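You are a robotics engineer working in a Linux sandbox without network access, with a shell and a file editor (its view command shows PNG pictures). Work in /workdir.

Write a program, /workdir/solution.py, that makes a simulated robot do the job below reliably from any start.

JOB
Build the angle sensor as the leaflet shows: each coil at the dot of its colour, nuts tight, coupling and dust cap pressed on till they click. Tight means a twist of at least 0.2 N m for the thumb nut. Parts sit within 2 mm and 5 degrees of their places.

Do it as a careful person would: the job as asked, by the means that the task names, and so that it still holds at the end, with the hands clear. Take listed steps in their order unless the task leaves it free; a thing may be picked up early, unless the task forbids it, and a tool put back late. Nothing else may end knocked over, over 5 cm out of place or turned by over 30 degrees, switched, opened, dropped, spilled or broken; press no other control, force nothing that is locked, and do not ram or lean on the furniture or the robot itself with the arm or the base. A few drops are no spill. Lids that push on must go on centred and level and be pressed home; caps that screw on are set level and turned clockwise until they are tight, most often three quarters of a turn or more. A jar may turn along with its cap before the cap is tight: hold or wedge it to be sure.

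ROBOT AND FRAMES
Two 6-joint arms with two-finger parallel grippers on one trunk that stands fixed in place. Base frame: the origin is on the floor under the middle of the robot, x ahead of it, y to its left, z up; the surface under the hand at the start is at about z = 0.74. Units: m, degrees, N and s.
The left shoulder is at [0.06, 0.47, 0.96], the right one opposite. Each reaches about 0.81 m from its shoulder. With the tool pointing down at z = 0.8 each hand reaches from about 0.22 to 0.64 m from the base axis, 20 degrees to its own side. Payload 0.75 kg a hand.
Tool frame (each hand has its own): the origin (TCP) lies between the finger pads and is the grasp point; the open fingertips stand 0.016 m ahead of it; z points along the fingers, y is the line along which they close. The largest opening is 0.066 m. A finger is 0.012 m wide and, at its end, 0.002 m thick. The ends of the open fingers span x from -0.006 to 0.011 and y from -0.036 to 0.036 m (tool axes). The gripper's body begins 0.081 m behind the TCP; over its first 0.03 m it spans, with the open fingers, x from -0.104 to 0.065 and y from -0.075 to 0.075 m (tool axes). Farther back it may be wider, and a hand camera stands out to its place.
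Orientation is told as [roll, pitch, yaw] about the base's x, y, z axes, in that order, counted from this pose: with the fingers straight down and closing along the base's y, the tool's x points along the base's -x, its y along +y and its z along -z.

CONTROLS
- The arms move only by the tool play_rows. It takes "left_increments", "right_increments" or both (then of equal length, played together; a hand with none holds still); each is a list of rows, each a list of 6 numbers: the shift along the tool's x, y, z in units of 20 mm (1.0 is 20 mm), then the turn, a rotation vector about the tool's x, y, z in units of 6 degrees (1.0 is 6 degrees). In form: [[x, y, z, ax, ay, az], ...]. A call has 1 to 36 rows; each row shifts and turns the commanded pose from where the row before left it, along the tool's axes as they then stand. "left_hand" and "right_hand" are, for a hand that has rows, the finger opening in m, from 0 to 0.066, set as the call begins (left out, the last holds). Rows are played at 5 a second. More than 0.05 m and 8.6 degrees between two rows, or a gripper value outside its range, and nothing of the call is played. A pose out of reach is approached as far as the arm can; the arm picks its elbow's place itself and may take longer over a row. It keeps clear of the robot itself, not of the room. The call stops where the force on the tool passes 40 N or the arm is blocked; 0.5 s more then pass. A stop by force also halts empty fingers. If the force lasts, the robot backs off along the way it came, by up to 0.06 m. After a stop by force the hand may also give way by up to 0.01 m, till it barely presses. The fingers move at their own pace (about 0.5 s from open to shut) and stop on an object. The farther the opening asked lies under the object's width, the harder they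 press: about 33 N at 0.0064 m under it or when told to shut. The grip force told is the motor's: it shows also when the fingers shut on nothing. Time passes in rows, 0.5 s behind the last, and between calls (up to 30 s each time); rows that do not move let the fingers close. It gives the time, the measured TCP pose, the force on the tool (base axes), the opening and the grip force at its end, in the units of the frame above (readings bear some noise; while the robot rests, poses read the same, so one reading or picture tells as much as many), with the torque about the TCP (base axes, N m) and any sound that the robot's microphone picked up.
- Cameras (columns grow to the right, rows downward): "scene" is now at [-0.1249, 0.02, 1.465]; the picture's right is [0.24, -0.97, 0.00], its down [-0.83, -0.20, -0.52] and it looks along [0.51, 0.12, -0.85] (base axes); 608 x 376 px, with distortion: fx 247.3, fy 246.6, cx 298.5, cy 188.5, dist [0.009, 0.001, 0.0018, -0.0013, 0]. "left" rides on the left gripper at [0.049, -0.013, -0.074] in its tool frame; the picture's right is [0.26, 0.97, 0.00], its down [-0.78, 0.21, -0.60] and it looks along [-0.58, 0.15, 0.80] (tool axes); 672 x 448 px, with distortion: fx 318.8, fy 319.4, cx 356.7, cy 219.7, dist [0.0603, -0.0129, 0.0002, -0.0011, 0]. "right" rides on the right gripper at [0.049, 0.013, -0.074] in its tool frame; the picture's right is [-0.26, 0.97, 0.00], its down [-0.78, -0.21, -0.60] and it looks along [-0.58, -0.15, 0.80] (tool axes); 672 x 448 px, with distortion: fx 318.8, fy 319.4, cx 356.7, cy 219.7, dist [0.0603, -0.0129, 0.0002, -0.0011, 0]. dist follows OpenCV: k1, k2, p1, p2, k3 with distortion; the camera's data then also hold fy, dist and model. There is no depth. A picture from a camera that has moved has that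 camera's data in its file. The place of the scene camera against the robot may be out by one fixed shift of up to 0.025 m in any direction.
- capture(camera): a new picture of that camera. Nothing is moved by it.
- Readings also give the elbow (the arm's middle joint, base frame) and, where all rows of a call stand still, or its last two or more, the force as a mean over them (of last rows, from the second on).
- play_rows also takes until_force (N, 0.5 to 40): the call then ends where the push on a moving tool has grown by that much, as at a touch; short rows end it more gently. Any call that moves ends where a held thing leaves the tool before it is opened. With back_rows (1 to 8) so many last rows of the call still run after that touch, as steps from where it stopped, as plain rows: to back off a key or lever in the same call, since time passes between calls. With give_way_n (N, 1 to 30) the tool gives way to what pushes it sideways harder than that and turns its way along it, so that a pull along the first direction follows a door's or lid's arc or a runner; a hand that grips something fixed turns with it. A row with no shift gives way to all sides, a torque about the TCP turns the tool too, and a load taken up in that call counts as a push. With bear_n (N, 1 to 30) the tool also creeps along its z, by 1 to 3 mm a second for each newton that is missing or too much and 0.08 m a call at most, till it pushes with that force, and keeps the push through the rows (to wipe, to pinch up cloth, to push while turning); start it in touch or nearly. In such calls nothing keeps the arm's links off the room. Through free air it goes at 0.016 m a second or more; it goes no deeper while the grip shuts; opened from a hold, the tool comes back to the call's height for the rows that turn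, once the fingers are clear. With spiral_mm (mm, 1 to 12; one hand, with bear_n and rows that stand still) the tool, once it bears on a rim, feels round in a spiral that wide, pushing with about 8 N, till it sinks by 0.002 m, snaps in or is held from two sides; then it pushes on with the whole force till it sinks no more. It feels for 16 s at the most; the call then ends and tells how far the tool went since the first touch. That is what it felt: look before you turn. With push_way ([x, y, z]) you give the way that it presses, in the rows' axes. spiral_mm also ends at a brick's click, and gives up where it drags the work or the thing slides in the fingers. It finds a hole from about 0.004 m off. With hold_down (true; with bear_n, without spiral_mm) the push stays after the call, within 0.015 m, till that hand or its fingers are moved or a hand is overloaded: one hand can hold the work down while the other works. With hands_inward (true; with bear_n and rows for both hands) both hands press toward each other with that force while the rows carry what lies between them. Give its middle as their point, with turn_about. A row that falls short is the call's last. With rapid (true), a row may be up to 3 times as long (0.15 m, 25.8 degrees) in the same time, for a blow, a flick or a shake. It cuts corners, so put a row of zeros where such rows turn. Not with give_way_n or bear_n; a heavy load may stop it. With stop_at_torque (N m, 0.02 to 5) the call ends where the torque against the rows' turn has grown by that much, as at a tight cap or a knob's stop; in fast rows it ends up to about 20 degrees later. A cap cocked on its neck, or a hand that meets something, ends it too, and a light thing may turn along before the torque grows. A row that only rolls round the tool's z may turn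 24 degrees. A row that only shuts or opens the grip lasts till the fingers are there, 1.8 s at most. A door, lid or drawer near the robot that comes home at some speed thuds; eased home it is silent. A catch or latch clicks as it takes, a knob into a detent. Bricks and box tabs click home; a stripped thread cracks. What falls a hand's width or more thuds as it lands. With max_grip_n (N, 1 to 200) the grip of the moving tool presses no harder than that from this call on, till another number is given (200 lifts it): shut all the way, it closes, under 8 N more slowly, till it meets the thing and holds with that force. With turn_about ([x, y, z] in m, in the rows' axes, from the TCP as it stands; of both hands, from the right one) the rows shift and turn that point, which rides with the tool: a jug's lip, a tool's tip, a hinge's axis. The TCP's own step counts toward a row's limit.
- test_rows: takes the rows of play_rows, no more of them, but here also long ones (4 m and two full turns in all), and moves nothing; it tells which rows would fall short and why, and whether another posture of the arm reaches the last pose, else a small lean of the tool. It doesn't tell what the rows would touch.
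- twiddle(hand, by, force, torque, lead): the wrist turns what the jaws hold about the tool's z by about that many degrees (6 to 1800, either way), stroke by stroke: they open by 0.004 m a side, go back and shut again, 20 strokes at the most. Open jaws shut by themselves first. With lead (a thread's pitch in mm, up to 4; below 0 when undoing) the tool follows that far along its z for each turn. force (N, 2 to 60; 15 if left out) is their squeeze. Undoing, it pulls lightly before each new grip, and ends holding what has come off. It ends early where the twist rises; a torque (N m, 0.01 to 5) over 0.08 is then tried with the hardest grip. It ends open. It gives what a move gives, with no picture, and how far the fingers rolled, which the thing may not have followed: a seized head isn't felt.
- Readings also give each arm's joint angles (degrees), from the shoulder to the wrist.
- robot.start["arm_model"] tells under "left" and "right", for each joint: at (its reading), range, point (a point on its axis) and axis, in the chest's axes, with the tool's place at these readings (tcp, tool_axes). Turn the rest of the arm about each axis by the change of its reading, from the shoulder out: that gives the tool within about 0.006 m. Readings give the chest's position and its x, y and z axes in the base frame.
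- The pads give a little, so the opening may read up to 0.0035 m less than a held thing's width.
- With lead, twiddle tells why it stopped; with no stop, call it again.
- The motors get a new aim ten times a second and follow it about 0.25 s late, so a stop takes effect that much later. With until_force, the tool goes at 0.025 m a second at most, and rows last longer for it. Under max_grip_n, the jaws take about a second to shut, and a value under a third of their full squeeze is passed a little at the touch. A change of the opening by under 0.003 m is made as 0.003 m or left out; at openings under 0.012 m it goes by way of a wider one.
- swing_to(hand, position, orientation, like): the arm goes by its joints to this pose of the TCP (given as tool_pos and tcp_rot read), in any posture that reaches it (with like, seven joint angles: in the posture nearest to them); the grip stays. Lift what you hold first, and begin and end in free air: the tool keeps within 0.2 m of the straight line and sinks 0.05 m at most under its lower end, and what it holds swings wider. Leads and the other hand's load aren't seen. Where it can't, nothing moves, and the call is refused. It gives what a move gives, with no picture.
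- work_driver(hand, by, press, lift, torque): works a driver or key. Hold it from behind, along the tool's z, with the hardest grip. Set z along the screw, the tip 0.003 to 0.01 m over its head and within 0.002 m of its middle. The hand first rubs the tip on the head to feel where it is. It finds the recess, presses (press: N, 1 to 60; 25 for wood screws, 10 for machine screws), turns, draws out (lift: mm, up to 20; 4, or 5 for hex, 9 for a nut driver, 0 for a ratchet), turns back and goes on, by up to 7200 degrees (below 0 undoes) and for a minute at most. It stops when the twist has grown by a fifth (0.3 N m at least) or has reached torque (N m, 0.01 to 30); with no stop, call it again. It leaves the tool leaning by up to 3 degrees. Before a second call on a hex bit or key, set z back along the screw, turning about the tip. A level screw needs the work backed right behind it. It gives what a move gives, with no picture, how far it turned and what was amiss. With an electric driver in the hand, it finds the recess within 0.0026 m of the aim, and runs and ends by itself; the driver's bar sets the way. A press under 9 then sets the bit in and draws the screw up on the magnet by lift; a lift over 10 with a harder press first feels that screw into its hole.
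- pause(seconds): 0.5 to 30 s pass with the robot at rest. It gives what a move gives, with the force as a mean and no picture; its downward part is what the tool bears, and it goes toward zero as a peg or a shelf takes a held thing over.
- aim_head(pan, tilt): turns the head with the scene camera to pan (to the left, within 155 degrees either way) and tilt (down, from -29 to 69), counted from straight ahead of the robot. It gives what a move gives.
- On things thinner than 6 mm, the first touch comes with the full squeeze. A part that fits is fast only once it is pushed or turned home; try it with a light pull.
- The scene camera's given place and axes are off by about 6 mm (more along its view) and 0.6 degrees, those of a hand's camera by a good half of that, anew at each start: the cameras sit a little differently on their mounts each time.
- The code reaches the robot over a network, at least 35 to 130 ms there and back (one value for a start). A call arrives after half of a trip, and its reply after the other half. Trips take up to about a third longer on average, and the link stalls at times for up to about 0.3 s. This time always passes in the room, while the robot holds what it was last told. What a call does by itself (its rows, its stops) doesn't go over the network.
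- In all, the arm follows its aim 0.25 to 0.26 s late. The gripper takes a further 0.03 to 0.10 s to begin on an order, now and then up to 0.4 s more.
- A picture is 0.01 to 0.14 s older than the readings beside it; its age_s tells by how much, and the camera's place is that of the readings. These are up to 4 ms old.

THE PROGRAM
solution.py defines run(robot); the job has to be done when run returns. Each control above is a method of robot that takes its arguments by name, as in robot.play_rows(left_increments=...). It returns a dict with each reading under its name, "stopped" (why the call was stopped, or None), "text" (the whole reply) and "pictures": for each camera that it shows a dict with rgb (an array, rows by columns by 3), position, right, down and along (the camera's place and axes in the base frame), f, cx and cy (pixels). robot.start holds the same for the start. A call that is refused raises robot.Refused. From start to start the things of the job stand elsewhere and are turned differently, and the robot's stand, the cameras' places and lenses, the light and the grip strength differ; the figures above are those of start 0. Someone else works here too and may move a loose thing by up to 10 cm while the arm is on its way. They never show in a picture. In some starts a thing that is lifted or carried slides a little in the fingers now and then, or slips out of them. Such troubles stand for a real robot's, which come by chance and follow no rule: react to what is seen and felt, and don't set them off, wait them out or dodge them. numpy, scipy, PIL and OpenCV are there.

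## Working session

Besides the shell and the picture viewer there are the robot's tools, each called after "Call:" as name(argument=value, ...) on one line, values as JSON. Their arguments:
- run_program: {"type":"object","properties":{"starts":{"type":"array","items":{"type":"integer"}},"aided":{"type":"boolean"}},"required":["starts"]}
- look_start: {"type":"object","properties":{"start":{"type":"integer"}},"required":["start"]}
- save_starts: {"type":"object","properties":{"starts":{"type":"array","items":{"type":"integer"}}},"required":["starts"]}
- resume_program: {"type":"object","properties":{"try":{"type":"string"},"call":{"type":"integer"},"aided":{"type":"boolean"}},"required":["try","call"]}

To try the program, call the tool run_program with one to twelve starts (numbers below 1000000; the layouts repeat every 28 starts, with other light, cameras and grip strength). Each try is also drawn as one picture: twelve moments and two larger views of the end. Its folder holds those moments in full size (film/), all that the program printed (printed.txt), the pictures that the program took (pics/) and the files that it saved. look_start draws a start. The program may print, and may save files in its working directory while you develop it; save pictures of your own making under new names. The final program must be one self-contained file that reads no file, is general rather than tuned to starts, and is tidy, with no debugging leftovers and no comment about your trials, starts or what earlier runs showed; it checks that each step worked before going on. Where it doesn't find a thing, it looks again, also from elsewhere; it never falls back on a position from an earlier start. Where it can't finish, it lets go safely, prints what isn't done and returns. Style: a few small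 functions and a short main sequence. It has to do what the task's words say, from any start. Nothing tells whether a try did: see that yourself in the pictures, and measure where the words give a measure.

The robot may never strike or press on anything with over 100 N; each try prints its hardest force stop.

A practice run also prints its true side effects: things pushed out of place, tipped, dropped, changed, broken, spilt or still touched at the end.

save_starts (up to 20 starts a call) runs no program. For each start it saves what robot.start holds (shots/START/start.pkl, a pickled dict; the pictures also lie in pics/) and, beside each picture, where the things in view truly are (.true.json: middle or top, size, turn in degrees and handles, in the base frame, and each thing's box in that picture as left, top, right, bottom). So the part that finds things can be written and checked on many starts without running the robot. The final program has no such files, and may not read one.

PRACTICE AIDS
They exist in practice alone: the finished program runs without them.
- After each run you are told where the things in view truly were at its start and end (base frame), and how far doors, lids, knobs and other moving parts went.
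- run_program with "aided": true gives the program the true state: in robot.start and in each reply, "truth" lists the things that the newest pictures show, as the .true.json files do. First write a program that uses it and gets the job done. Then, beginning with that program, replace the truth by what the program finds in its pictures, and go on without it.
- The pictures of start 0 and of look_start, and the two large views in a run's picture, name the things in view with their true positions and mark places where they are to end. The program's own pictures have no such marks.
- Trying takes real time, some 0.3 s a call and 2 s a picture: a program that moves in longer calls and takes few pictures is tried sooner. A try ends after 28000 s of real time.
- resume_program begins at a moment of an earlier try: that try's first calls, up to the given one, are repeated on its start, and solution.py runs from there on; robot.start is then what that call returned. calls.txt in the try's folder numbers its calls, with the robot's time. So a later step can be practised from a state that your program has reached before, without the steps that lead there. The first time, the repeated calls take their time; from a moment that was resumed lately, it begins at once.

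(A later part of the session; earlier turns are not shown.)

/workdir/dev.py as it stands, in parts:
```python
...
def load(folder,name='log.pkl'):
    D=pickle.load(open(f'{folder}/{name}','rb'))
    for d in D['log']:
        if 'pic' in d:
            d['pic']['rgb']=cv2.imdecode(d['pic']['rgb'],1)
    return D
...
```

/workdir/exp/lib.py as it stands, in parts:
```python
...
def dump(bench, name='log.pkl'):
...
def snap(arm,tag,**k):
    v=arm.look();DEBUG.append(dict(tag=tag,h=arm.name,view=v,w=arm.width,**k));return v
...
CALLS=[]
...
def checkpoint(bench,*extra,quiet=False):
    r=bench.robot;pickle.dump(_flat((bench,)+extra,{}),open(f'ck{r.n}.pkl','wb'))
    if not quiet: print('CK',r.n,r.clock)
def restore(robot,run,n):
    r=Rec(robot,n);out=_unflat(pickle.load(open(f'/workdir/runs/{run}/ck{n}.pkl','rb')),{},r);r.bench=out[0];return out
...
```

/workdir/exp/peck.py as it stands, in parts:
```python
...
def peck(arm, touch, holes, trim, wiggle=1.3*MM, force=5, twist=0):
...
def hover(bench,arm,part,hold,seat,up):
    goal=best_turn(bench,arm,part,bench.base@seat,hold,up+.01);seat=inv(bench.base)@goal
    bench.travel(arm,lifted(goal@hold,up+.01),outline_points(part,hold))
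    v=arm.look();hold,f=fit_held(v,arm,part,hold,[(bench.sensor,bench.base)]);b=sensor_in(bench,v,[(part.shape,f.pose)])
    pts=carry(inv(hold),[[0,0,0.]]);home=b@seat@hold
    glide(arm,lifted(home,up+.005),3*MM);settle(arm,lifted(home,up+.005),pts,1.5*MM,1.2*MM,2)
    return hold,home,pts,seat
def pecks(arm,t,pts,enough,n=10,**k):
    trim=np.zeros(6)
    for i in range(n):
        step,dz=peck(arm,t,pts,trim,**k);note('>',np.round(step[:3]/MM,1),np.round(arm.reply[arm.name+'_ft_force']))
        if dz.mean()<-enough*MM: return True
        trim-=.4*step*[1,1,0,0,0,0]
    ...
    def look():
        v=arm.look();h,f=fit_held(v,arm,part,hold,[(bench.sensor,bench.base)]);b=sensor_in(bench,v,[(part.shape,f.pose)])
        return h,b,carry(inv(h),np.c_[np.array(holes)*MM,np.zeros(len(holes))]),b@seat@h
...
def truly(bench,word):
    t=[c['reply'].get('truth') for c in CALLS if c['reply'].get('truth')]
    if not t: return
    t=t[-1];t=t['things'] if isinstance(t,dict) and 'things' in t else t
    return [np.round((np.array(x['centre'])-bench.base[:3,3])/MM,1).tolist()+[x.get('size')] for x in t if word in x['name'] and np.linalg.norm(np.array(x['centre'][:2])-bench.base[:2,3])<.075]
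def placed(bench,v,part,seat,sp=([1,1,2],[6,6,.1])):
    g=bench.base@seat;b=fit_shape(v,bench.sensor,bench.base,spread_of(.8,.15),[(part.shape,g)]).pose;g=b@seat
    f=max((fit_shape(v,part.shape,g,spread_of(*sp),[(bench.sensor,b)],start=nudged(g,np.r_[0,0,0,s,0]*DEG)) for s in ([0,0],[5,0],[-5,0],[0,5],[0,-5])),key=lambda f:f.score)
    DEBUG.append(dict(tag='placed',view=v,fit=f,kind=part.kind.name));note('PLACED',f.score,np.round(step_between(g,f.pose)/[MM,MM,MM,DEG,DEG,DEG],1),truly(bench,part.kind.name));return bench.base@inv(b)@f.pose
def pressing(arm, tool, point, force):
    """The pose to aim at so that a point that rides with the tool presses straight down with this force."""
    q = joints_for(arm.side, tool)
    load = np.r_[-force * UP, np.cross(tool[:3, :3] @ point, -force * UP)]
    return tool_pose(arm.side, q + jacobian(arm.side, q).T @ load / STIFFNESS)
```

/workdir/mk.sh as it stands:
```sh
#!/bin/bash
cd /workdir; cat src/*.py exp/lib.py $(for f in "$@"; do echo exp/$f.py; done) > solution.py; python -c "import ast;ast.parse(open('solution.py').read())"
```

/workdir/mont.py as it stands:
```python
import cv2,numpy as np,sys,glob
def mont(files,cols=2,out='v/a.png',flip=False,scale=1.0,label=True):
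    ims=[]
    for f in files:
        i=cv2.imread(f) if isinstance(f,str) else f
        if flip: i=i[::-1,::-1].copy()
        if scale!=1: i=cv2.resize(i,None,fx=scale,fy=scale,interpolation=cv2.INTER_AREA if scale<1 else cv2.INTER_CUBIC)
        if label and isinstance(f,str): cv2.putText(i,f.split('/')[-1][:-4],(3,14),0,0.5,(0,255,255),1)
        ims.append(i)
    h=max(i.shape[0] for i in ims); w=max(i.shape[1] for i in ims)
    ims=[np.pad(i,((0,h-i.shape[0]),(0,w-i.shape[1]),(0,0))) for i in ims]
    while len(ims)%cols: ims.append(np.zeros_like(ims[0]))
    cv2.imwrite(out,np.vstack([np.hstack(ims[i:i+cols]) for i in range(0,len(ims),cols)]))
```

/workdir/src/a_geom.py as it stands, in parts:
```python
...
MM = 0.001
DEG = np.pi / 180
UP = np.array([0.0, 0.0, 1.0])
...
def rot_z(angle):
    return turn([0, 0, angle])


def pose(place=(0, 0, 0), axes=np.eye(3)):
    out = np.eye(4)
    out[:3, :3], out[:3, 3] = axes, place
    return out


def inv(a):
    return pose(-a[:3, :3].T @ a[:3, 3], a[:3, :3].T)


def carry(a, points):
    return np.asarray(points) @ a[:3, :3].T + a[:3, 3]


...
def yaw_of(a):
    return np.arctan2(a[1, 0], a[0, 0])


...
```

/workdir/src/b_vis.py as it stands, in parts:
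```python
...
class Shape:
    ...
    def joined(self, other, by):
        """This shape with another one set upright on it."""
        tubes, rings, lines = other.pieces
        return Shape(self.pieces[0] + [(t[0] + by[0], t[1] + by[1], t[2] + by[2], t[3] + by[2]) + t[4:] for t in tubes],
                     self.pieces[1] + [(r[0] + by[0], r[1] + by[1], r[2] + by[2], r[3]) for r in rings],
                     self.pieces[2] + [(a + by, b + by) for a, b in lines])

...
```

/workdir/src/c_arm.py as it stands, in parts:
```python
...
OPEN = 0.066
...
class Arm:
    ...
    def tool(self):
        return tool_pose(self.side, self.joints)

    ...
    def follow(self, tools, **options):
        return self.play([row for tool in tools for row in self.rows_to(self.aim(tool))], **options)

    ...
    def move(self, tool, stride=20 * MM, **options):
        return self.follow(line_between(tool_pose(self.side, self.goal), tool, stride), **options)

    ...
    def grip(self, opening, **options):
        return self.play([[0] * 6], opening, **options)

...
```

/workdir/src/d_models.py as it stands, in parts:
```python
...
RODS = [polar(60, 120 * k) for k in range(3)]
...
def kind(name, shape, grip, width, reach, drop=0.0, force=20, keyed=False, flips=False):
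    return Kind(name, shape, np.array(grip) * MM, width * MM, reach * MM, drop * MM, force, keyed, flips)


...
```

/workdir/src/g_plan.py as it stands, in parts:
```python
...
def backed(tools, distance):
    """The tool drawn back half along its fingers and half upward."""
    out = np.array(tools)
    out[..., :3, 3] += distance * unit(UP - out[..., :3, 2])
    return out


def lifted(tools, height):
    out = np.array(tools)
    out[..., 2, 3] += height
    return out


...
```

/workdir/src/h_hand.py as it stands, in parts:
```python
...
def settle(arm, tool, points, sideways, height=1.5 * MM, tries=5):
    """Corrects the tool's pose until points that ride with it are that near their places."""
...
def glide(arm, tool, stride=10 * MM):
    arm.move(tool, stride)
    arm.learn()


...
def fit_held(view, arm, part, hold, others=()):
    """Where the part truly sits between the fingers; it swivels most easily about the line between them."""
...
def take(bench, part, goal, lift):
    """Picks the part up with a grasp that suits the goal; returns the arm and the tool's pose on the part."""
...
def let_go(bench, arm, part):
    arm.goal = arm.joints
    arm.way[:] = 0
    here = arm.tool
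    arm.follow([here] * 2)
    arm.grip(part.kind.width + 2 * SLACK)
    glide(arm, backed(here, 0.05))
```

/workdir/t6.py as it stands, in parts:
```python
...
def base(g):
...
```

Call:
resume_program(try="027_start0", call=249, aided=true)

```text
start 0: the program ran to its end; ended at 398 s after 20 calls; force stops 0; side effects: as bearing1 is still touched; as plate is still touched; picture: runs/028_start0/film.png
truly, at the start (base frame, m): coil middle [0.328, 0.26, 0.759], turned 67.0 degrees; coil middle [0.262, 0.366, 0.753], turned -124.0 degrees; coil middle [0.266, 0.177, 0.759], turned -90.0 degrees; coil middle [0.418, 0.148, 0.753], turned 80.0 degrees; coil middle [0.247, 0.225, 0.753], turned 107.0 degrees; coil middle [0.317, 0.411, 0.753], turned -1.0 degrees; ball bearing middle [0.517, -0.137, 0.745], turned -89.0 degrees; ball bearing middle [0.573, -0.11, 0.745], turned 113.0 degrees; magnet shaft middle [0.578, 0.025, 0.779], turned -77.0 degrees; spacer middle [0.544, 0.114, 0.759], turned -112.0 degrees; spacer middle [0.472, -0.169, 0.759], turned 136.0 degrees; spacer middle [0.612, 0.326, 0.759], turned 155.0 degrees; round circuit board middle [0.302, -0.296, 0.763], turned -155.0 degrees; end plate middle [0.491, -0.318, 0.751], turned 96.0 degrees; thumb nut middle [0.273, 0.082, 0.747], turned -62.0 degrees; thumb nut middle [0.241, 0.006, 0.747], turned -85.0 degrees
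truly, at the end (base frame, m): coil middle [0.328, 0.26, 0.759], turned 67.0 degrees; coil middle [0.262, 0.366, 0.753], turned -124.0 degrees; coil middle [0.266, 0.177, 0.759], turned -90.0 degrees; coil middle [0.418, 0.148, 0.753], turned 80.0 degrees; coil middle [0.247, 0.225, 0.753], turned 107.0 degrees; coil middle [0.317, 0.411, 0.753], turned -1.0 degrees; ball bearing middle [0.42, -0.001, 0.827], turned 177.0 degrees; magnet shaft middle [0.42, -0.001, 0.8], turned -133.0 degrees; round circuit board middle [0.42, 0.0, 0.811], turned -90.0 degrees; end plate middle [0.421, 0.0, 0.811], turned -90.0 degrees; thumb nut middle [0.273, 0.082, 0.747], turned -62.0 degrees; thumb nut middle [0.241, 0.006, 0.747], turned -85.0 degrees; thumb nut middle [0.248, -0.043, 0.747], turned -32.0 degrees; shaft coupling middle [0.232, -0.124, 0.748], turned 1.0 degrees; dust cap middle [0.289, -0.145, 0.747], turned -79.0 degrees; angle sensor housing middle [0.42, 0.0, 0.785], turned -90.0 degrees
> [2.1, 0.9, 1.0] [7.0, 10.0, 2.0]
> [0.5, -0.5, -0.2] [7.0, 10.0, 2.0]
4 [1.1, -0.6, 67.9] [-6.0, -8.0, 3.0] tilt [0.2, -0.5] [0.9, 0.7, 40.0] [1.9, -0.3, 74.0] []
8 [1.1, -0.5, 67.8] [-3.0, -5.0, 9.0] tilt [0.2, -0.3] [0.9, 0.7, 40.0] [1.9, -0.3, 74.0] []
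12 [1.1, -0.6, 67.6] [-3.0, -4.0, 13.0] tilt [0.2, -0.3] [0.9, 0.7, 40.0] [1.9, -0.3, 74.0] []
12 [1.1, -0.6, 67.6] [-4.0, -5.0, 13.0] tilt [0.1, -0.4] [0.9, 0.7, 40.0] [1.9, -0.3, 74.0] []
16 [1.0, -0.5, 67.5] [-4.0, -5.0, 16.0] tilt [0.2, -0.4] [0.9, 0.7, 40.0] [1.9, -0.3, 74.0] []
16 [0.9, -0.7, 67.4] [-4.0, -4.0, 17.0] tilt [0.5, -0.3] [0.9, 0.7, 40.0] [1.9, -0.3, 74.0] []
20 [0.1, -1.1, 61.3] [-4.0, -4.0, 17.0] tilt [1.0, 0.4] [0.9, -0.3, 40.0] [0.9, -0.3, 68.0] []
25 [0.6, -0.6, 61.0] [-3.0, -2.0, 28.0] tilt [0.7, -0.3] [0.9, -0.3, 40.0] [0.9, -0.3, 67.0] []
25 [0.6, -0.6, 61.0] [-2.0, -2.0, 28.0] tilt [0.8, -0.4] [0.9, -0.3, 40.0] [0.9, -0.3, 67.0] []
CK 269 None
```

```bash
cd /workdir && cat > exp/e16.py <<'E'
def run(robot):
    bench,arm,part,hold,home,pts,seat=restore(robot,'028_start0',269);P=bench.parts
    try:
        def state(tag):
            v=arm.look();h,f=fit_held(v,arm,part,hold,[(bench.sensor,bench.base)])
            note(tag,np.round((carry(arm.tool,pts)[0]-bench.base[:3,3])/MM,1),np.round(arm.reply[arm.name+'_ft_force']),'tilt',np.round(f.pose[:2,2]/DEG,1),truly(bench,'shaft')[0][:3],truly(bench,'bearing')[-1][:3],truly(bench,'plate')[-1][:3],[l for l in arm.reply['text'].split('\n') if 'sound' in l or 'click' in l])
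        arm.goal=arm.joints
        for z in (4,6,6,4,2):
            arm.move(lifted(home,z*MM),1*MM);state(z)
        for F,w in ((5,1.3),(5,1.3),(8,2),(8,2),(12,2),(12,2),(16,2)):
            step,dz=peck(arm,lifted(home,.002),pts,np.zeros(6),force=F,wiggle=w*MM);state(F)
            if dz.mean()<-1.3*MM: break
        for F in (12,16,20,25):
            z=(carry(arm.tool,pts)-carry(home,pts))[0,2]
            t=lifted(home,z)
            arm.follow([pressing(arm,t,pts[0],F)]*3);state(F)
        checkpoint(bench,arm,part,hold,home,pts,seat)
    except Mishap: pass
    finally: dump(bench)
__n=note
def note(*a):
    if a[0] not in('loose','gripped','sensor','held'): __n(*a)
E
./mk.sh peck e16
```

```text
(no output)
```

Call:
resume_program(try="028_start0", call=269, aided=true)

```text
start 0: the program ran to its end; ended at 431 s after 32 calls; force stops 0; side effects: as bearing1 is still touched; as plate is still touched; picture: runs/029_start0/film.png
truly, at the start (base frame, m): coil middle [0.328, 0.26, 0.759], turned 67.0 degrees; coil middle [0.262, 0.366, 0.753], turned -124.0 degrees; coil middle [0.266, 0.177, 0.759], turned -90.0 degrees; coil middle [0.418, 0.148, 0.753], turned 80.0 degrees; coil middle [0.247, 0.225, 0.753], turned 107.0 degrees; coil middle [0.317, 0.411, 0.753], turned -1.0 degrees; ball bearing middle [0.517, -0.137, 0.745], turned -89.0 degrees; ball bearing middle [0.573, -0.11, 0.745], turned 113.0 degrees; magnet shaft middle [0.578, 0.025, 0.779], turned -77.0 degrees; spacer middle [0.544, 0.114, 0.759], turned -112.0 degrees; spacer middle [0.472, -0.169, 0.759], turned 136.0 degrees; spacer middle [0.612, 0.326, 0.759], turned 155.0 degrees; round circuit board middle [0.302, -0.296, 0.763], turned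 -155.0 degrees; end plate middle [0.491, -0.318, 0.751], turned 96.0 degrees; thumb nut middle [0.273, 0.082, 0.747], turned -62.0 degrees; thumb nut middle [0.241, 0.006, 0.747], turned -85.0 degrees
truly, at the end (base frame, m): coil middle [0.328, 0.26, 0.759], turned 67.0 degrees; coil middle [0.262, 0.366, 0.753], turned -124.0 degrees; coil middle [0.266, 0.177, 0.759], turned -90.0 degrees; coil middle [0.418, 0.148, 0.753], turned 80.0 degrees; coil middle [0.247, 0.225, 0.753], turned 107.0 degrees; coil middle [0.317, 0.411, 0.753], turned -1.0 degrees; ball bearing middle [0.421, 0.0, 0.827], turned 178.0 degrees; magnet shaft middle [0.421, 0.0, 0.8], turned -132.0 degrees; round circuit board middle [0.42, 0.0, 0.811], turned -90.0 degrees; end plate middle [0.421, 0.0, 0.811], turned -90.0 degrees; thumb nut middle [0.273, 0.082, 0.747], turned -62.0 degrees; thumb nut middle [0.241, 0.006, 0.747], turned -85.0 degrees; thumb nut middle [0.248, -0.043, 0.747], turned -32.0 degrees; shaft coupling middle [0.232, -0.124, 0.748], turned 1.0 degrees; dust cap middle [0.289, -0.145, 0.747], turned -79.0 degrees; angle sensor housing middle [0.42, 0.0, 0.785], turned -90.0 degrees
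4 [0.5, -0.1, 61.4] [4.0, 3.0, -4.0] tilt [1.0, -0.5] [0.9, 0.7, 41.0] [0.9, 0.7, 68.0] [1.9, 0.7, 51.0] []
6 [0.3, -0.4, 62.2] [-3.0, -5.0, -5.0] tilt [1.0, -0.2] [0.9, 0.7, 42.0] [0.9, -0.3, 68.0] [1.9, 0.7, 51.0] []
6 [0.2, -0.5, 62.2] [-3.0, -4.0, -6.0] tilt [1.0, -0.2] [0.9, 0.7, 42.0] [0.9, -0.3, 68.0] [1.9, 0.7, 51.0] []
4 [0.7, -0.2, 61.3] [-1.0, 0.0, 2.0] tilt [1.1, -0.6] [0.9, 0.7, 41.0] [0.9, 0.7, 68.0] [1.9, 0.7, 51.0] []
2 [0.8, 0.0, 61.3] [1.0, 2.0, 3.0] tilt [1.0, -0.8] [0.9, 0.7, 41.0] [1.9, 0.7, 68.0] [1.9, 0.7, 51.0] []
5 [1.2, 0.7, 61.4] [6.0, 10.0, 2.0] tilt [1.1, 0.1] [1.9, 1.7, 41.0] [1.9, 1.7, 68.0] [1.9, 0.7, 51.0] []
5 [1.7, 1.2, 61.5] [8.0, 10.0, 2.0] tilt [1.1, 0.2] [1.9, 1.7, 41.0] [2.9, 1.7, 68.0] [1.9, 0.7, 51.0] []
8 [1.9, 1.8, 61.4] [6.0, 9.0, 5.0] tilt [1.5, 1.8] [1.9, 1.7, 41.0] [2.9, 2.7, 68.0] [1.9, 0.7, 51.0] []
8 [1.6, 1.4, 61.4] [6.0, 10.0, 4.0] tilt [1.2, 0.5] [1.9, 1.7, 41.0] [1.9, 1.7, 68.0] [1.9, 0.7, 51.0] []
12 [1.7, 0.9, 61.4] [4.0, 6.0, 7.0] tilt [1.0, -0.3] [1.9, 0.7, 41.0] [1.9, 1.7, 68.0] [1.9, 0.7, 51.0] []
12 [1.1, 0.4, 61.3] [2.0, 3.0, 8.0] tilt [1.2, -0.4] [0.9, 0.7, 41.0] [1.9, 0.7, 68.0] [1.9, 0.7, 51.0] []
16 [1.7, 1.2, 61.3] [3.0, 4.0, 10.0] tilt [1.5, -0.0] [1.9, 1.7, 41.0] [1.9, 1.7, 68.0] [1.9, 0.7, 51.0] []
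12 [1.6, 1.0, 61.4] [7.0, 9.0, 8.0] tilt [1.1, -0.1] [1.9, 0.7, 41.0] [1.9, 1.7, 68.0] [1.9, 0.7, 51.0] []
16 [1.5, 0.9, 61.2] [-2.0, -2.0, 17.0] tilt [0.9, -0.6] [1.9, 0.7, 41.0] [1.9, 0.7, 68.0] [1.9, 0.7, 51.0] []
20 [1.6, 0.9, 61.1] [-0.0, -0.0, 20.0] tilt [0.8, -0.4] [1.9, 0.7, 41.0] [1.9, 0.7, 67.0] [1.9, 0.7, 51.0] []
25 [1.5, 0.7, 61.1] [-5.0, -6.0, 23.0] tilt [0.7, -0.3] [1.9, 0.7, 40.0] [1.9, 0.7, 67.0] [1.9, 0.7, 51.0] []
CK 301 None
```

```bash
cd /workdir && cat >> exp/peck.py <<'E'
def press(bench,arm,point,ax,opening,force,tip=None):
    arm.grip(opening)
    if tip is None: tip=np.array([.004+.005*np.clip(-ax[2,0]/.06,-1,1),0,.0156])
    t=pose(point-ax@tip,ax);note('tip',tip/MM,np.arccos(-ax[2,2])/DEG)
    glide(arm,lifted(t,.006));settle(arm,lifted(t,.006),tip,.7*MM)
    arm.move(t,2*MM)
    for F in (force*.2,force*.4,force*.6,force*.8,force,force):
        arm.move(pressing(arm,pose(np.r_[t[:2,3],arm.tool[2,3]],ax),tip,F),3*MM);r=arm.reply
        note('F',F,np.round((carry(arm.tool,tip)-point)/MM,1),np.round(r[arm.name+'_ft_force']),r['stopped'] or '',[l for l in r['text'].split('\n') if 'sound' in l or 'click' in l or 'hear' in l])
        if r['stopped']: arm.command=arm.reading;break
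    arm.goal=arm.joints;arm.move(lifted(t,.005));arm.move(backed(t,.05));arm.grip(OPEN)
E
cat > exp/e16.py <<'E'
def run(robot):
    bench,arm,part,hold,home,pts,seat=restore(robot,'029_start0',301);P=bench.parts
    try:
        let_go(bench,arm,part);arm.grip(OPEN)
        p=placed(bench,arm.look(),part,pose([0,0,.062]))
        press(bench,arm,np.r_[p[:2,3],.76+.072],home[:3,:3],.02,30)
        placed(bench,arm.look(),part,pose([0,0,.055]));bench.sensor=bench.sensor.joined(part.shape,[0,0,.055]);checkpoint(bench)
    except Mishap: pass
    finally: dump(bench)
__n=note
def note(*a):
    if a[0] not in('loose','gripped','sensor','held'): __n(*a)
E
./mk.sh peck e16
```

```text
(no output)
```

Call:
resume_program(try="029_start0", call=301, aided=true)

```text
start 0: the program ran to its end; ended at 452 s after 19 calls; force stops 0; side effects: none; picture: runs/030_start0/film.png
truly, at the start (base frame, m): coil middle [0.328, 0.26, 0.759], turned 67.0 degrees; coil middle [0.262, 0.366, 0.753], turned -124.0 degrees; coil middle [0.266, 0.177, 0.759], turned -90.0 degrees; coil middle [0.418, 0.148, 0.753], turned 80.0 degrees; coil middle [0.247, 0.225, 0.753], turned 107.0 degrees; coil middle [0.317, 0.411, 0.753], turned -1.0 degrees; ball bearing middle [0.517, -0.137, 0.745], turned -89.0 degrees; ball bearing middle [0.573, -0.11, 0.745], turned 113.0 degrees; magnet shaft middle [0.578, 0.025, 0.779], turned -77.0 degrees; spacer middle [0.544, 0.114, 0.759], turned -112.0 degrees; spacer middle [0.472, -0.169, 0.759], turned 136.0 degrees; spacer middle [0.612, 0.326, 0.759], turned 155.0 degrees; round circuit board middle [0.302, -0.296, 0.763], turned -155.0 degrees; end plate middle [0.491, -0.318, 0.751], turned 96.0 degrees; thumb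 nut middle [0.273, 0.082, 0.747], turned -62.0 degrees; thumb nut middle [0.241, 0.006, 0.747], turned -85.0 degrees
truly, at the end (base frame, m): coil middle [0.328, 0.26, 0.759], turned 67.0 degrees; coil middle [0.262, 0.366, 0.753], turned -124.0 degrees; coil middle [0.266, 0.177, 0.759], turned -90.0 degrees; coil middle [0.418, 0.148, 0.753], turned 80.0 degrees; coil middle [0.247, 0.225, 0.753], turned 107.0 degrees; coil middle [0.317, 0.411, 0.753], turned -1.0 degrees; ball bearing middle [0.42, 0.0, 0.821], turned 177.0 degrees; magnet shaft middle [0.42, 0.0, 0.801], turned -133.0 degrees; round circuit board middle [0.42, 0.0, 0.811], turned -90.0 degrees; end plate middle [0.42, 0.0, 0.811], turned -90.0 degrees; thumb nut middle [0.273, 0.082, 0.747], turned -62.0 degrees; thumb nut middle [0.241, 0.006, 0.747], turned -85.0 degrees; thumb nut middle [0.248, -0.043, 0.747], turned -32.0 degrees; shaft coupling middle [0.232, -0.124, 0.748], turned 1.0 degrees; dust cap middle [0.289, -0.145, 0.747], turned -79.0 degrees; angle sensor housing middle [0.42, 0.0, 0.785], turned -90.0 degrees
PLACED 0.74 [0.0, 0.0, 0.1, -1.0, -2.4, -0.0] [[0.9, 0.7, 67.0, [0.032, 0.032, 0.01]]]
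tip [-1.0, 0.0, 15.6] 11.98
F 6.0 [-0.4, 1.0, 0.5] [-0.0, 0.0, 11.0]  []
F 12.0 [-0.2, 0.6, 0.1] [-0.0, 1.0, 16.0]  []
F 18.0 [-0.7, -0.0, -5.4] [2.0, 3.0, 18.0]  []
F 24.0 [-0.0, 0.9, -6.1] [5.0, 6.0, 28.0]  []
F 30 [-0.0, 0.8, -6.2] [-4.0, -4.0, 33.0]  []
F 30 [-0.0, 0.8, -6.2] [-5.0, -6.0, 32.0]  []
PLACED 0.83 [-0.6, -0.2, 0.4, -1.2, 1.3, -0.0] [[0.9, 0.7, 61.0, [0.032, 0.032, 0.01]]]
CK 320 None
```

```bash
cd /workdir && cat > exp/e16.py <<'E'
def run(robot):
    bench,=restore(robot,'030_start0',320);P=bench.parts
    try:
        part=P[14];part.kind=part.kind._replace(force=40)
        arm,hold=take(bench,part,bench.base@pose(np.r_[RODS[1],55]*MM),.03)
        hold,home,pts,seat=hover(bench,arm,part,hold,pose(np.r_[RODS[1],52]*MM),.0054)
        pecks(arm,lifted(home,.0054),pts,2.5,1)
        note(truly(bench,'nut'),np.round((carry(arm.tool,pts)[0]-bench.base[:3,3])/MM,1),pts/MM,arm.joints/DEG)
        checkpoint(bench,arm,part,hold,home,pts,seat)
        for k in range(2):
            r=bench.robot.twiddle(hand=arm.name,by=720,force=20,torque=0.25,lead=1.0);arm.take(r);print(r['text'][:900]);snap(arm,'tw')
            note(truly(bench,'nut'),np.round((carry(arm.tool,pts)[0]-bench.base[:3,3])/MM,1),r['stopped'])
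    except Mishap: pass
    finally: dump(bench)
__n=note
def note(*a):
    if a[0] not in('loose','gripped','sensor'): __n(*a)
E
./mk.sh peck e16
```

```text
(no output)
```

Call:
resume_program(try="030_start0", call=320, aided=true)

```text
start 0: the program ran to its end; ended at 606 s after 17 calls; force stops 0; side effects: as plate is still touched; picture: runs/031_start0/film.png
truly, at the start (base frame, m): coil middle [0.328, 0.26, 0.759], turned 67.0 degrees; coil middle [0.262, 0.366, 0.753], turned -124.0 degrees; coil middle [0.266, 0.177, 0.759], turned -90.0 degrees; coil middle [0.418, 0.148, 0.753], turned 80.0 degrees; coil middle [0.247, 0.225, 0.753], turned 107.0 degrees; coil middle [0.317, 0.411, 0.753], turned -1.0 degrees; ball bearing middle [0.517, -0.137, 0.745], turned -89.0 degrees; ball bearing middle [0.573, -0.11, 0.745], turned 113.0 degrees; magnet shaft middle [0.578, 0.025, 0.779], turned -77.0 degrees; spacer middle [0.544, 0.114, 0.759], turned -112.0 degrees; spacer middle [0.472, -0.169, 0.759], turned 136.0 degrees; spacer middle [0.612, 0.326, 0.759], turned 155.0 degrees; round circuit board middle [0.302, -0.296, 0.763], turned -155.0 degrees; end plate middle [0.491, -0.318, 0.751], turned 96.0 degrees; thumb nut middle [0.273, 0.082, 0.747], turned -62.0 degrees; thumb nut middle [0.241, 0.006, 0.747], turned -85.0 degrees
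truly, at the end (base frame, m): coil middle [0.328, 0.26, 0.759], turned 67.0 degrees; coil middle [0.262, 0.366, 0.753], turned -124.0 degrees; coil middle [0.266, 0.177, 0.759], turned -90.0 degrees; coil middle [0.418, 0.148, 0.753], turned 80.0 degrees; coil middle [0.247, 0.225, 0.753], turned 107.0 degrees; coil middle [0.317, 0.411, 0.753], turned -1.0 degrees; ball bearing middle [0.42, 0.0, 0.821], turned 177.0 degrees; magnet shaft middle [0.42, 0.0, 0.8], turned -133.0 degrees; round circuit board middle [0.42, -0.001, 0.811], turned -90.0 degrees; end plate middle [0.42, -0.001, 0.811], turned -90.0 degrees; thumb nut middle [0.39, 0.052, 0.823], turned 0.0 degrees; thumb nut middle [0.241, 0.006, 0.747], turned -85.0 degrees; thumb nut middle [0.248, -0.043, 0.747], turned -32.0 degrees; shaft coupling middle [0.232, -0.124, 0.748], turned 1.0 degrees; dust cap middle [0.289, -0.145, 0.747], turned -79.0 degrees; angle sensor housing middle [0.42, 0.0, 0.785], turned -90.0 degrees
take thumb nut left 0.03 0.0
held 0.76 67 [-1.09, -0.64, 0.51, -0.93, -2.67, -0.16]
held 0.68 65 [0.76, -0.17, -0.22, 0.64, 5.07, -0.05]
> [-0.4, -0.0, 0.9] [-5.0, 7.0, 7.0]
[[-29.1, 52.7, 64.0, [0.026, 0.026, 0.014]]] [-29.5, 51.7, 57.8] [[4.97, -0.12, 22.68]] [52.43, 43.63, 65.02, -2.71, 72.35, 119.65]
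CK 333 482.4
clock: 541.8
left_tool_pos: [0.3914, 0.0516, 0.834]
left_tcp_rot: [-3.1, 0.2, 176.0]
left_ft_force: [-4.9, 7.8, -0.3]
left_mean force: [-4.78, 6.71, -0.37]
left_wrist_torque: [-0.05, -0.02, 0.0]
left_width: 0.0658
left_gripper_force: 0.0
left_joint angles: [52.4, 45.7, 0.0, 62.5, -2.3, 74.0, -130.9]
left_elbow: [0.216, 0.2671, 1.1269]
right_tool_pos: [0.2848, -0.4653, 1.0229]
right_tcp_rot: [-2.8, -0.6, 5.8]
right_ft_force: [-0.9, -0.3, -0.4]
right_mean force: [0.07, 0.07, -0.22]
right_wrist_torque: [0.01, -0.06, -0.01]
right_width: 0.066
right_gripper_force: 0.0
right_joint angles: [3.7, -25.6, 0.0, 122.1, -2.8, 82.9, -1.8]
right_elbow: [-0.016, -0.4748, 1.2557]
chest position: [0.0, 0.0001, 0.9601]
chest axes: [[1.0, 0.0, 0.0], [0.0, 1.0, 0.0], [0.0, 0.0, 1.0]]
head pan, tilt: [13.7, 58.5]
fingers rolled: 292.0
strokes: 4
[[-29.1, 52.7, 63.0, [0.026, 0.026, 0.014]]] [-23.2, 52.8, 50.7] None
clock: 605.7
left_tool_pos: [0.4016, 0.0583, 0.8302]
left_tcp_rot: [-3.7, -2.7, 132.1]
left_ft_force: [1.5, 0.0, 4.2]
left_mean force: [2.53, 1.32, 4.92]
left_wrist_torque: [0.12, 0.05, 0.01]
left_width: 0.0656
left_gripper_force: 0.1
left_joint angles: [51.6, 46.9, 0.0, 61.1, -3.6, 75.0, -175.4]
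left_elbow: [0.221, 0.266, 1.1221]
right_tool_pos: [0.2848, -0.4653, 1.023]
right_tcp_rot: [-2.8, -0.5, 5.8]
right_ft_force: [0.2, 0.9, -0.4]
right_mean force: [0.11, -0.13, -0.23]
right_wrist_torque: [-0.01, -0.06, 0.02]
right_width: 0.066
right_gripper_force: 0.0
right_joint angles: [3.7, -25.6, 0.0, 122.1, -2.8, 82.9, -1.8]
right_elbow: [-0.016, -0.4748, 1.2557]
chest position: [0.0, 0.0002, 0.9601]
chest axes: [[1.0, 0.0, 0.0], [0.0, 1.0, -0.0001], [0.0, 0.0001, 1.0]]
head pan, tilt: [13.7, 58.5]
fingers rolled: 3.0
strokes: 3
[[-29.1, 52.7, 63.0, [0.026, 0.026, 0.014]]] [-14.2, 56.6, 46.7] None
```

```bash
cd /workdir && python - <<'E'
from dev import *
D=load('runs/031_start0')
for c in D['calls']:
    if c['name']=='twiddle': print(c['reply']['text'][880:2000].split('truth')[0]);print('--')
ims=[d['pic']['rgb'][...,::-1].copy() for d in D['log'] if d['tag'] in('tw','held')]
mont(ims[-4:],2)
E
```

```text
--

--
```

View /workdir/v/a.png

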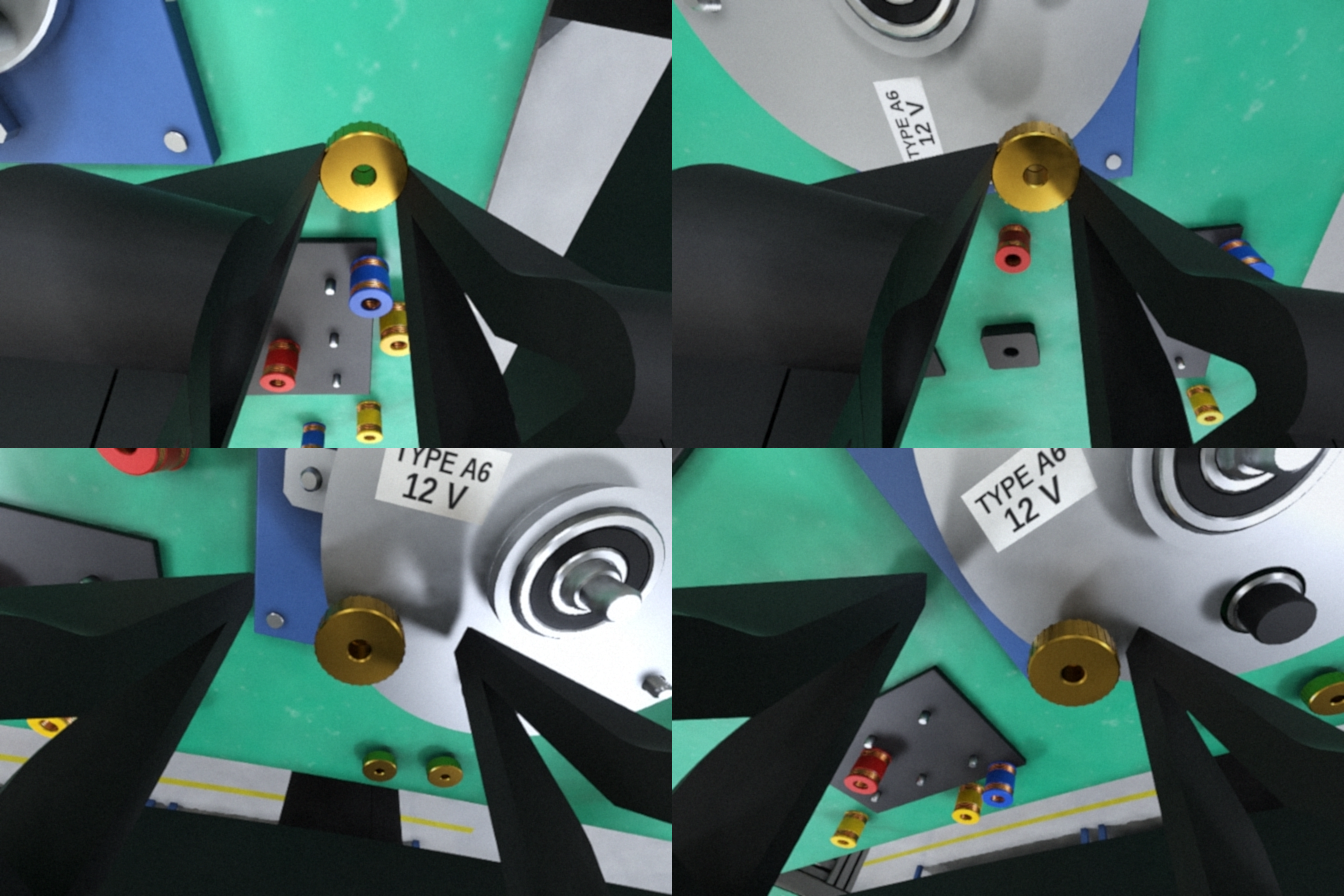

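```bash
cd /workdir && python - <<'E'
from dev import *
D=load('runs/031_start0')
for c in D['calls']:
    if c['name']=='twiddle': print({k:v for k,v in c['reply'].items() if k not in('text','truth') and not k.startswith(('right','left','chest'))});print(c['reply']['text'][-300:]);print('--')
import glob
keys=set()
for f in glob.glob('runs/02[4-9]_start0')+glob.glob('runs/03*_start0'):
    for c in load(f)['calls']:
        for k,v in c['reply'].items():
            if k not in keys: keys.add(k);print(f,c['name'],k,str(v)[:100]) if not k.startswith(('right','left','chest')) else 0
E
```

```text
{'stopped': None, 'clock': 541.8, 'head pan, tilt': [13.7, 58.5], 'fingers rolled': 292.0, 'strokes': 4}
th: 0.066
right_gripper_force: 0.0
right_joint angles: [3.7, -25.6, 0.0, 122.1, -2.8, 82.9, -1.8]
right_elbow: [-0.016, -0.4748, 1.2557]
chest position: [0.0, 0.0001, 0.9601]
chest axes: [[1.0, 0.0, 0.0], [0.0, 1.0, 0.0], [0.0, 0.0, 1.0]]
head pan, tilt: [13.7, 58.5]
fingers rolled: 292.0
strokes: 4
--
{'stopped': None, 'clock': 605.7, 'head pan, tilt': [13.7, 58.5], 'fingers rolled': 3.0, 'strokes': 3}
.066
right_gripper_force: 0.0
right_joint angles: [3.7, -25.6, 0.0, 122.1, -2.8, 82.9, -1.8]
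right_elbow: [-0.016, -0.4748, 1.2557]
chest position: [0.0, 0.0002, 0.9601]
chest axes: [[1.0, 0.0, 0.0], [0.0, 1.0, -0.0001], [0.0, 0.0001, 1.0]]
head pan, tilt: [13.7, 58.5]
fingers rolled: 3.0
strokes: 3
--
runs/027_start0 play_rows stopped None
runs/027_start0 play_rows text clock: 348.3
left_tool_pos: [0.2796, 0.4604, 1.0249]
left_tcp_rot: [-0.2, -0.9, -1.5]
left_ft_force:
runs/027_start0 play_rows clock 348.3
runs/027_start0 play_rows head pan, tilt [13.7, 58.5]
runs/027_start0 play_rows truth [{'name': 'coil', 'centre': [0.328, 0.26, 0.759], 'size': [0.024, 0.024, 0.026], 'yaw': 67.0, 'tilt'
runs/027_start0 capture taken 
runs/031_start0 twiddle fingers rolled 292.0
runs/031_start0 twiddle strokes 4
```

```bash
cd /workdir && cat >> exp/peck.py <<'E'
def truly(bench,word):
    t=[c['reply'].get('truth') for c in CALLS[-6:] if c['reply'].get('truth')]
    if not t: return
    return [np.round((np.array(x['centre'])-bench.base[:3,3])/MM,1).tolist()+[x.get('yaw'),x.get('tilt')] for x in t[-1] if word in x['name'] and np.linalg.norm(np.array(x['centre'][:2])-bench.base[:2,3])<.075]
def heard(r): return {k:v for k,v in r.items() if k not in('text','truth','stopped','clock','head pan, tilt','pictures') and not k.startswith(('right','left','chest'))} or ''
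def about(tool,point,angle,down=0):
    return pose(point-UP*down,rot_z(angle))@pose(-point)@tool
E
cat > exp/e16.py <<'E'
def run(robot):
    bench,arm,part,hold,home,pts,seat=restore(robot,'031_start0',333);P=bench.parts
    try:
        rod=carry(home,pts)[0];t=lifted(home,.0054)
        def state(tag):
            r=arm.reply;arm.look();note(tag,np.round((carry(arm.tool,pts)[0]-bench.base[:3,3])/MM,1),np.round(r[arm.name+'_ft_force']),r[arm.name+'_wrist_torque'],truly(bench,'nut'),heard(r))
        a=0;z=0
        for stroke in range(4):
            while a>-280:
                arm.follow([pressing(arm,about(t,rod,(a-8*k)*DEG,z),pts[0],3) for k in range(1,10)]);a-=72
                z=(carry(t,pts)-carry(arm.tool,pts))[0,2]
                state(a)
                if abs(arm.reply[arm.name+'_wrist_torque'][2])>.25: checkpoint(bench,arm,part,hold,home,pts,seat,a,z);return
            arm.grip(.034);arm.follow([about(t,rod,k*DEG,z) for k in np.arange(a,41,8)]);a=40;arm.grip(0);state('regrip')
        checkpoint(bench,arm,part,hold,home,pts,seat,a,z)
    except Mishap: pass
    finally: dump(bench)
__n=note
def note(*a):
    if a[0] not in('loose','gripped','sensor'): __n(*a)
E
./mk.sh peck e16
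```

```text
(no output)
```

Call:
resume_program(try="031_start0", call=333, aided=true)

```text
start 0: the program ran to its end; ended at 580 s after 58 calls; force stops 0; side effects: as nut0 is still touched; picture: runs/032_start0/film.png
truly, at the start (base frame, m): coil middle [0.328, 0.26, 0.759], turned 67.0 degrees; coil middle [0.262, 0.366, 0.753], turned -124.0 degrees; coil middle [0.266, 0.177, 0.759], turned -90.0 degrees; coil middle [0.418, 0.148, 0.753], turned 80.0 degrees; coil middle [0.247, 0.225, 0.753], turned 107.0 degrees; coil middle [0.317, 0.411, 0.753], turned -1.0 degrees; ball bearing middle [0.517, -0.137, 0.745], turned -89.0 degrees; ball bearing middle [0.573, -0.11, 0.745], turned 113.0 degrees; magnet shaft middle [0.578, 0.025, 0.779], turned -77.0 degrees; spacer middle [0.544, 0.114, 0.759], turned -112.0 degrees; spacer middle [0.472, -0.169, 0.759], turned 136.0 degrees; spacer middle [0.612, 0.326, 0.759], turned 155.0 degrees; round circuit board middle [0.302, -0.296, 0.763], turned -155.0 degrees; end plate middle [0.491, -0.318, 0.751], turned 96.0 degrees; thumb nut middle [0.273, 0.082, 0.747], turned -62.0 degrees; thumb nut middle [0.241, 0.006, 0.747], turned -85.0 degrees
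truly, at the end (base frame, m): coil middle [0.328, 0.26, 0.759], turned 67.0 degrees; coil middle [0.262, 0.366, 0.753], turned -124.0 degrees; coil middle [0.266, 0.177, 0.759], turned -90.0 degrees; coil middle [0.418, 0.148, 0.753], turned 80.0 degrees; coil middle [0.247, 0.225, 0.753], turned 107.0 degrees; coil middle [0.317, 0.411, 0.753], turned -1.0 degrees; ball bearing middle [0.42, 0.0, 0.821], turned 177.0 degrees; round circuit board middle [0.42, 0.0, 0.811], turned -90.0 degrees; end plate middle [0.42, 0.0, 0.811], turned -90.0 degrees; thumb nut middle [0.39, 0.052, 0.82], turned 54.0 degrees; thumb nut middle [0.241, 0.006, 0.747], turned -85.0 degrees; thumb nut middle [0.248, -0.043, 0.747], turned -32.0 degrees; shaft coupling middle [0.232, -0.124, 0.748], turned 1.0 degrees; dust cap middle [0.289, -0.145, 0.747], turned -79.0 degrees; angle sensor housing middle [0.42, 0.0, 0.785], turned -90.0 degrees; leaflet middle [0.755, -0.008, 0.873], turned -98.0 degrees
-72 [-30.0, 51.9, 57.4] [1.0, -3.0, 2.0] [0.04, -0.07, 0.09] [[-29.1, 52.7, 64.0, -140.0, 0]] 
-144 [-29.9, 52.3, 57.2] [-5.0, 5.0, 4.0] [-0.01, -0.06, 0.09] [[-29.1, 52.7, 64.0, 148.0, 0]] 
-216 [-29.5, 52.4, 57.1] [-7.0, 8.0, 4.0] [0.02, -0.01, 0.13] [[-29.1, 52.7, 63.0, 76.0, 0]] 
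-288 [-29.3, 52.0, 56.7] [2.0, -4.0, 5.0] [0.06, -0.06, 0.13] [[-29.1, 52.7, 63.0, 4.0, 0]] 
regrip [-29.3, 51.3, 56.8] [-3.0, 4.0, 2.0] [0.1, 0.07, -0.05] [[-29.1, 52.7, 63.0, 4.0, 0]] 
-32 [-30.2, 51.2, 56.6] [4.0, -6.0, 2.0] [-0.1, 0.04, 0.12] [[-29.1, 52.7, 63.0, -68.0, 0]] 
-104 [-30.3, 52.3, 56.6] [0.0, -2.0, -1.0] [0.29, -0.15, 0.09] [[-29.1, 52.7, 63.0, -140.0, 0]] 
-176 [-29.5, 52.6, 56.1] [-8.0, 9.0, 4.0] [-0.1, -0.13, 0.07] [[-29.1, 52.7, 63.0, 148.0, 0]] 
-248 [-28.6, 52.1, 55.9] [-6.0, 8.0, 3.0] [-0.12, 0.0, 0.17] [[-29.1, 52.7, 62.0, 76.0, 0]] 
-320 [-28.8, 51.5, 55.7] [8.0, -8.0, 1.0] [-0.13, 0.33, 0.14] [[-29.1, 52.7, 62.0, 31.0, 0]] 
regrip [-30.4, 53.3, 56.9] [-6.0, 5.0, 2.0] [0.02, 0.0, -0.06] [[-29.1, 52.7, 62.0, 31.0, 0]] 
-32 [-28.4, 53.0, 56.4] [4.0, -4.0, 1.0] [0.06, -0.03, 0.09] [[-29.1, 52.7, 62.0, -41.0, 0]] 
-104 [-28.4, 51.4, 56.5] [3.0, -6.0, 1.0] [0.13, -0.1, 0.09] [[-29.1, 52.7, 62.0, -112.0, 0]] 
-176 [-30.0, 50.8, 55.9] [-4.0, 4.0, 0.0] [-0.08, -0.26, 0.09] [[-29.1, 52.7, 62.0, 175.0, 0]] 
-248 [-31.6, 52.0, 55.8] [-7.0, 9.0, 3.0] [-0.09, -0.08, 0.14] [[-29.1, 52.7, 62.0, 103.0, 0]] 
-320 [-30.5, 53.5, 55.4] [6.0, -7.0, 2.0] [-0.11, 0.34, 0.11] [[-29.1, 52.7, 61.0, 41.0, 0]] 
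regrip [-31.2, 53.9, 56.4] [-5.0, 5.0, 2.0] [0.06, 0.1, -0.05] [[-29.1, 52.7, 61.0, 42.0, 0]] 
-32 [-28.3, 53.9, 56.0] [8.0, -10.0, -0.0] [0.14, 0.28, 0.17] [[-29.1, 52.7, 61.0, -29.0, 0]] 
-104 [-28.1, 51.2, 55.8] [8.0, -13.0, -1.0] [0.26, -0.03, 0.09] [[-29.1, 52.7, 61.0, -101.0, 0]] 
-176 [-30.4, 50.1, 55.5] [-4.0, 3.0, -0.0] [-0.12, -0.33, 0.09] [[-29.1, 52.7, 61.0, -173.0, 0]] 
-248 [-32.0, 51.9, 55.2] [-8.0, 7.0, 2.0] [-0.32, -0.09, 0.15] [[-29.1, 52.7, 61.0, 117.0, 0]] 
-320 [-31.2, 53.8, 55.1] [3.0, -4.0, -1.0] [-0.2, 0.13, 0.09] [[-29.1, 52.7, 60.0, 55.0, 0]] 
regrip [-30.7, 53.6, 55.9] [-6.0, 7.0, -1.0] [-0.16, 0.1, -0.07] [[-29.1, 52.7, 60.0, 54.0, 0]] 
CK 391 None
```

```bash
cd /workdir && cat > exp/e16.py <<'E'
def run(robot):
    bench,arm,part,hold,home,pts,seat,a,z=restore(robot,'032_start0',391);P=bench.parts
    try:
        rod=carry(home,pts)[0];t=lifted(home,.0054)
        def state(tag):
            r=arm.reply;arm.look();note(tag,np.round((carry(arm.tool,pts)[0]-bench.base[:3,3])/MM,1),round(yaw_of(arm.tool@inv(t))/DEG,1),r[arm.name+'_wrist_torque'][2],truly(bench,'nut')[0][2:4],heard(r))
        z=.0045;hot=0
        for stroke in range(4):
            arm.grip(.034);arm.follow([about(t,rod,k*DEG,z) for k in np.arange(a,41,8)]);arm.follow([about(t,rod,40*DEG,z)]);a=40;arm.grip(0);state('regrip');checkpoint(bench,arm,part,hold,home,pts,seat,a,z)
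            while a>-250:
                n=1 if hot else 6
                arm.follow([about(t,rod,(a-4*k)*DEG,z) for k in range(1,n+1)]);a-=4*n
                tq=arm.reply[arm.name+'_wrist_torque'][2]
                if tq>.2 or hot: hot+=1;state(a)
                if hot>14: return
            z=.0054
    except Mishap: pass
    finally: dump(bench)
__n=note
def note(*a):
    if a[0] not in('loose','gripped','sensor'): __n(*a)
E
./mk.sh peck e16
```

```text
(no output)
```

Call:
resume_program(try="032_start0", call=391, aided=true)

```text
start 0: the program ran to its end; ended at 673 s after 75 calls; force stops 0; side effects: as nut0 is still touched; picture: runs/033_start0/film.png
truly, at the start (base frame, m): coil middle [0.328, 0.26, 0.759], turned 67.0 degrees; coil middle [0.262, 0.366, 0.753], turned -124.0 degrees; coil middle [0.266, 0.177, 0.759], turned -90.0 degrees; coil middle [0.418, 0.148, 0.753], turned 80.0 degrees; coil middle [0.247, 0.225, 0.753], turned 107.0 degrees; coil middle [0.317, 0.411, 0.753], turned -1.0 degrees; ball bearing middle [0.517, -0.137, 0.745], turned -89.0 degrees; ball bearing middle [0.573, -0.11, 0.745], turned 113.0 degrees; magnet shaft middle [0.578, 0.025, 0.779], turned -77.0 degrees; spacer middle [0.544, 0.114, 0.759], turned -112.0 degrees; spacer middle [0.472, -0.169, 0.759], turned 136.0 degrees; spacer middle [0.612, 0.326, 0.759], turned 155.0 degrees; round circuit board middle [0.302, -0.296, 0.763], turned -155.0 degrees; end plate middle [0.491, -0.318, 0.751], turned 96.0 degrees; thumb nut middle [0.273, 0.082, 0.747], turned -62.0 degrees; thumb nut middle [0.241, 0.006, 0.747], turned -85.0 degrees
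truly, at the end (base frame, m): coil middle [0.328, 0.26, 0.759], turned 67.0 degrees; coil middle [0.262, 0.366, 0.753], turned -124.0 degrees; coil middle [0.266, 0.177, 0.759], turned -90.0 degrees; coil middle [0.418, 0.148, 0.753], turned 80.0 degrees; coil middle [0.247, 0.225, 0.753], turned 107.0 degrees; coil middle [0.317, 0.411, 0.753], turned -1.0 degrees; ball bearing middle [0.42, 0.001, 0.821], turned 177.0 degrees; round circuit board middle [0.419, 0.0, 0.812], turned -90.0 degrees; end plate middle [0.419, 0.0, 0.811], turned -90.0 degrees; thumb nut middle [0.389, 0.053, 0.819], turned 66.0 degrees; thumb nut middle [0.241, 0.006, 0.747], turned -85.0 degrees; thumb nut middle [0.248, -0.043, 0.747], turned -32.0 degrees; shaft coupling middle [0.232, -0.124, 0.748], turned 1.0 degrees; dust cap middle [0.289, -0.145, 0.747], turned -79.0 degrees; angle sensor housing middle [0.42, 0.0, 0.786], turned -90.0 degrees; leaflet middle [0.755, -0.008, 0.873], turned -98.0 degrees
regrip [-31.1, 53.9, 52.7] 57.9 0.01 [60.0, 54.0] 
CK 396 None
regrip [-30.8, 53.3, 52.3] 57.7 -0.04 [60.0, 100.0] 
CK 415 None
regrip [-31.5, 54.6, 51.3] 57.6 -0.04 [59.0, 151.0] 
CK 434 None
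-32 [-27.8, 54.7, 51.0] -13.4 0.29 [58.0, 80.0] 
-36 [-27.8, 54.5, 51.0] -17.3 0.32 [58.0, 76.0] 
-40 [-27.7, 54.4, 51.1] -21.2 0.37 [58.0, 72.0] 
-44 [-27.6, 54.2, 51.1] -25.0 0.45 [58.0, 68.0] 
-48 [-27.0, 54.4, 50.9] -29.0 0.39 [58.0, 67.0] 
-52 [-26.0, 54.4, 51.1] -33.2 0.27 [58.0, 67.0] 
-56 [-25.1, 54.7, 50.9] -37.4 0.29 [58.0, 67.0] 
-60 [-24.4, 55.0, 51.0] -40.9 0.44 [58.0, 67.0] 
-64 [-24.2, 54.6, 51.0] -44.9 0.44 [58.0, 67.0] 
-68 [-24.1, 54.4, 51.1] -48.7 0.43 [58.0, 67.0] 
-72 [-23.5, 53.9, 51.2] -53.5 0.2 [58.0, 67.0] 
-76 [-22.8, 53.4, 51.2] -57.2 0.22 [58.0, 67.0] 
-80 [-22.0, 53.3, 51.3] -60.9 0.39 [59.0, 67.0] 
-84 [-21.1, 52.9, 51.5] -64.8 0.48 [59.0, 67.0] 
-88 [-20.0, 52.3, 51.7] -69.5 0.16 [59.0, 66.0]
```

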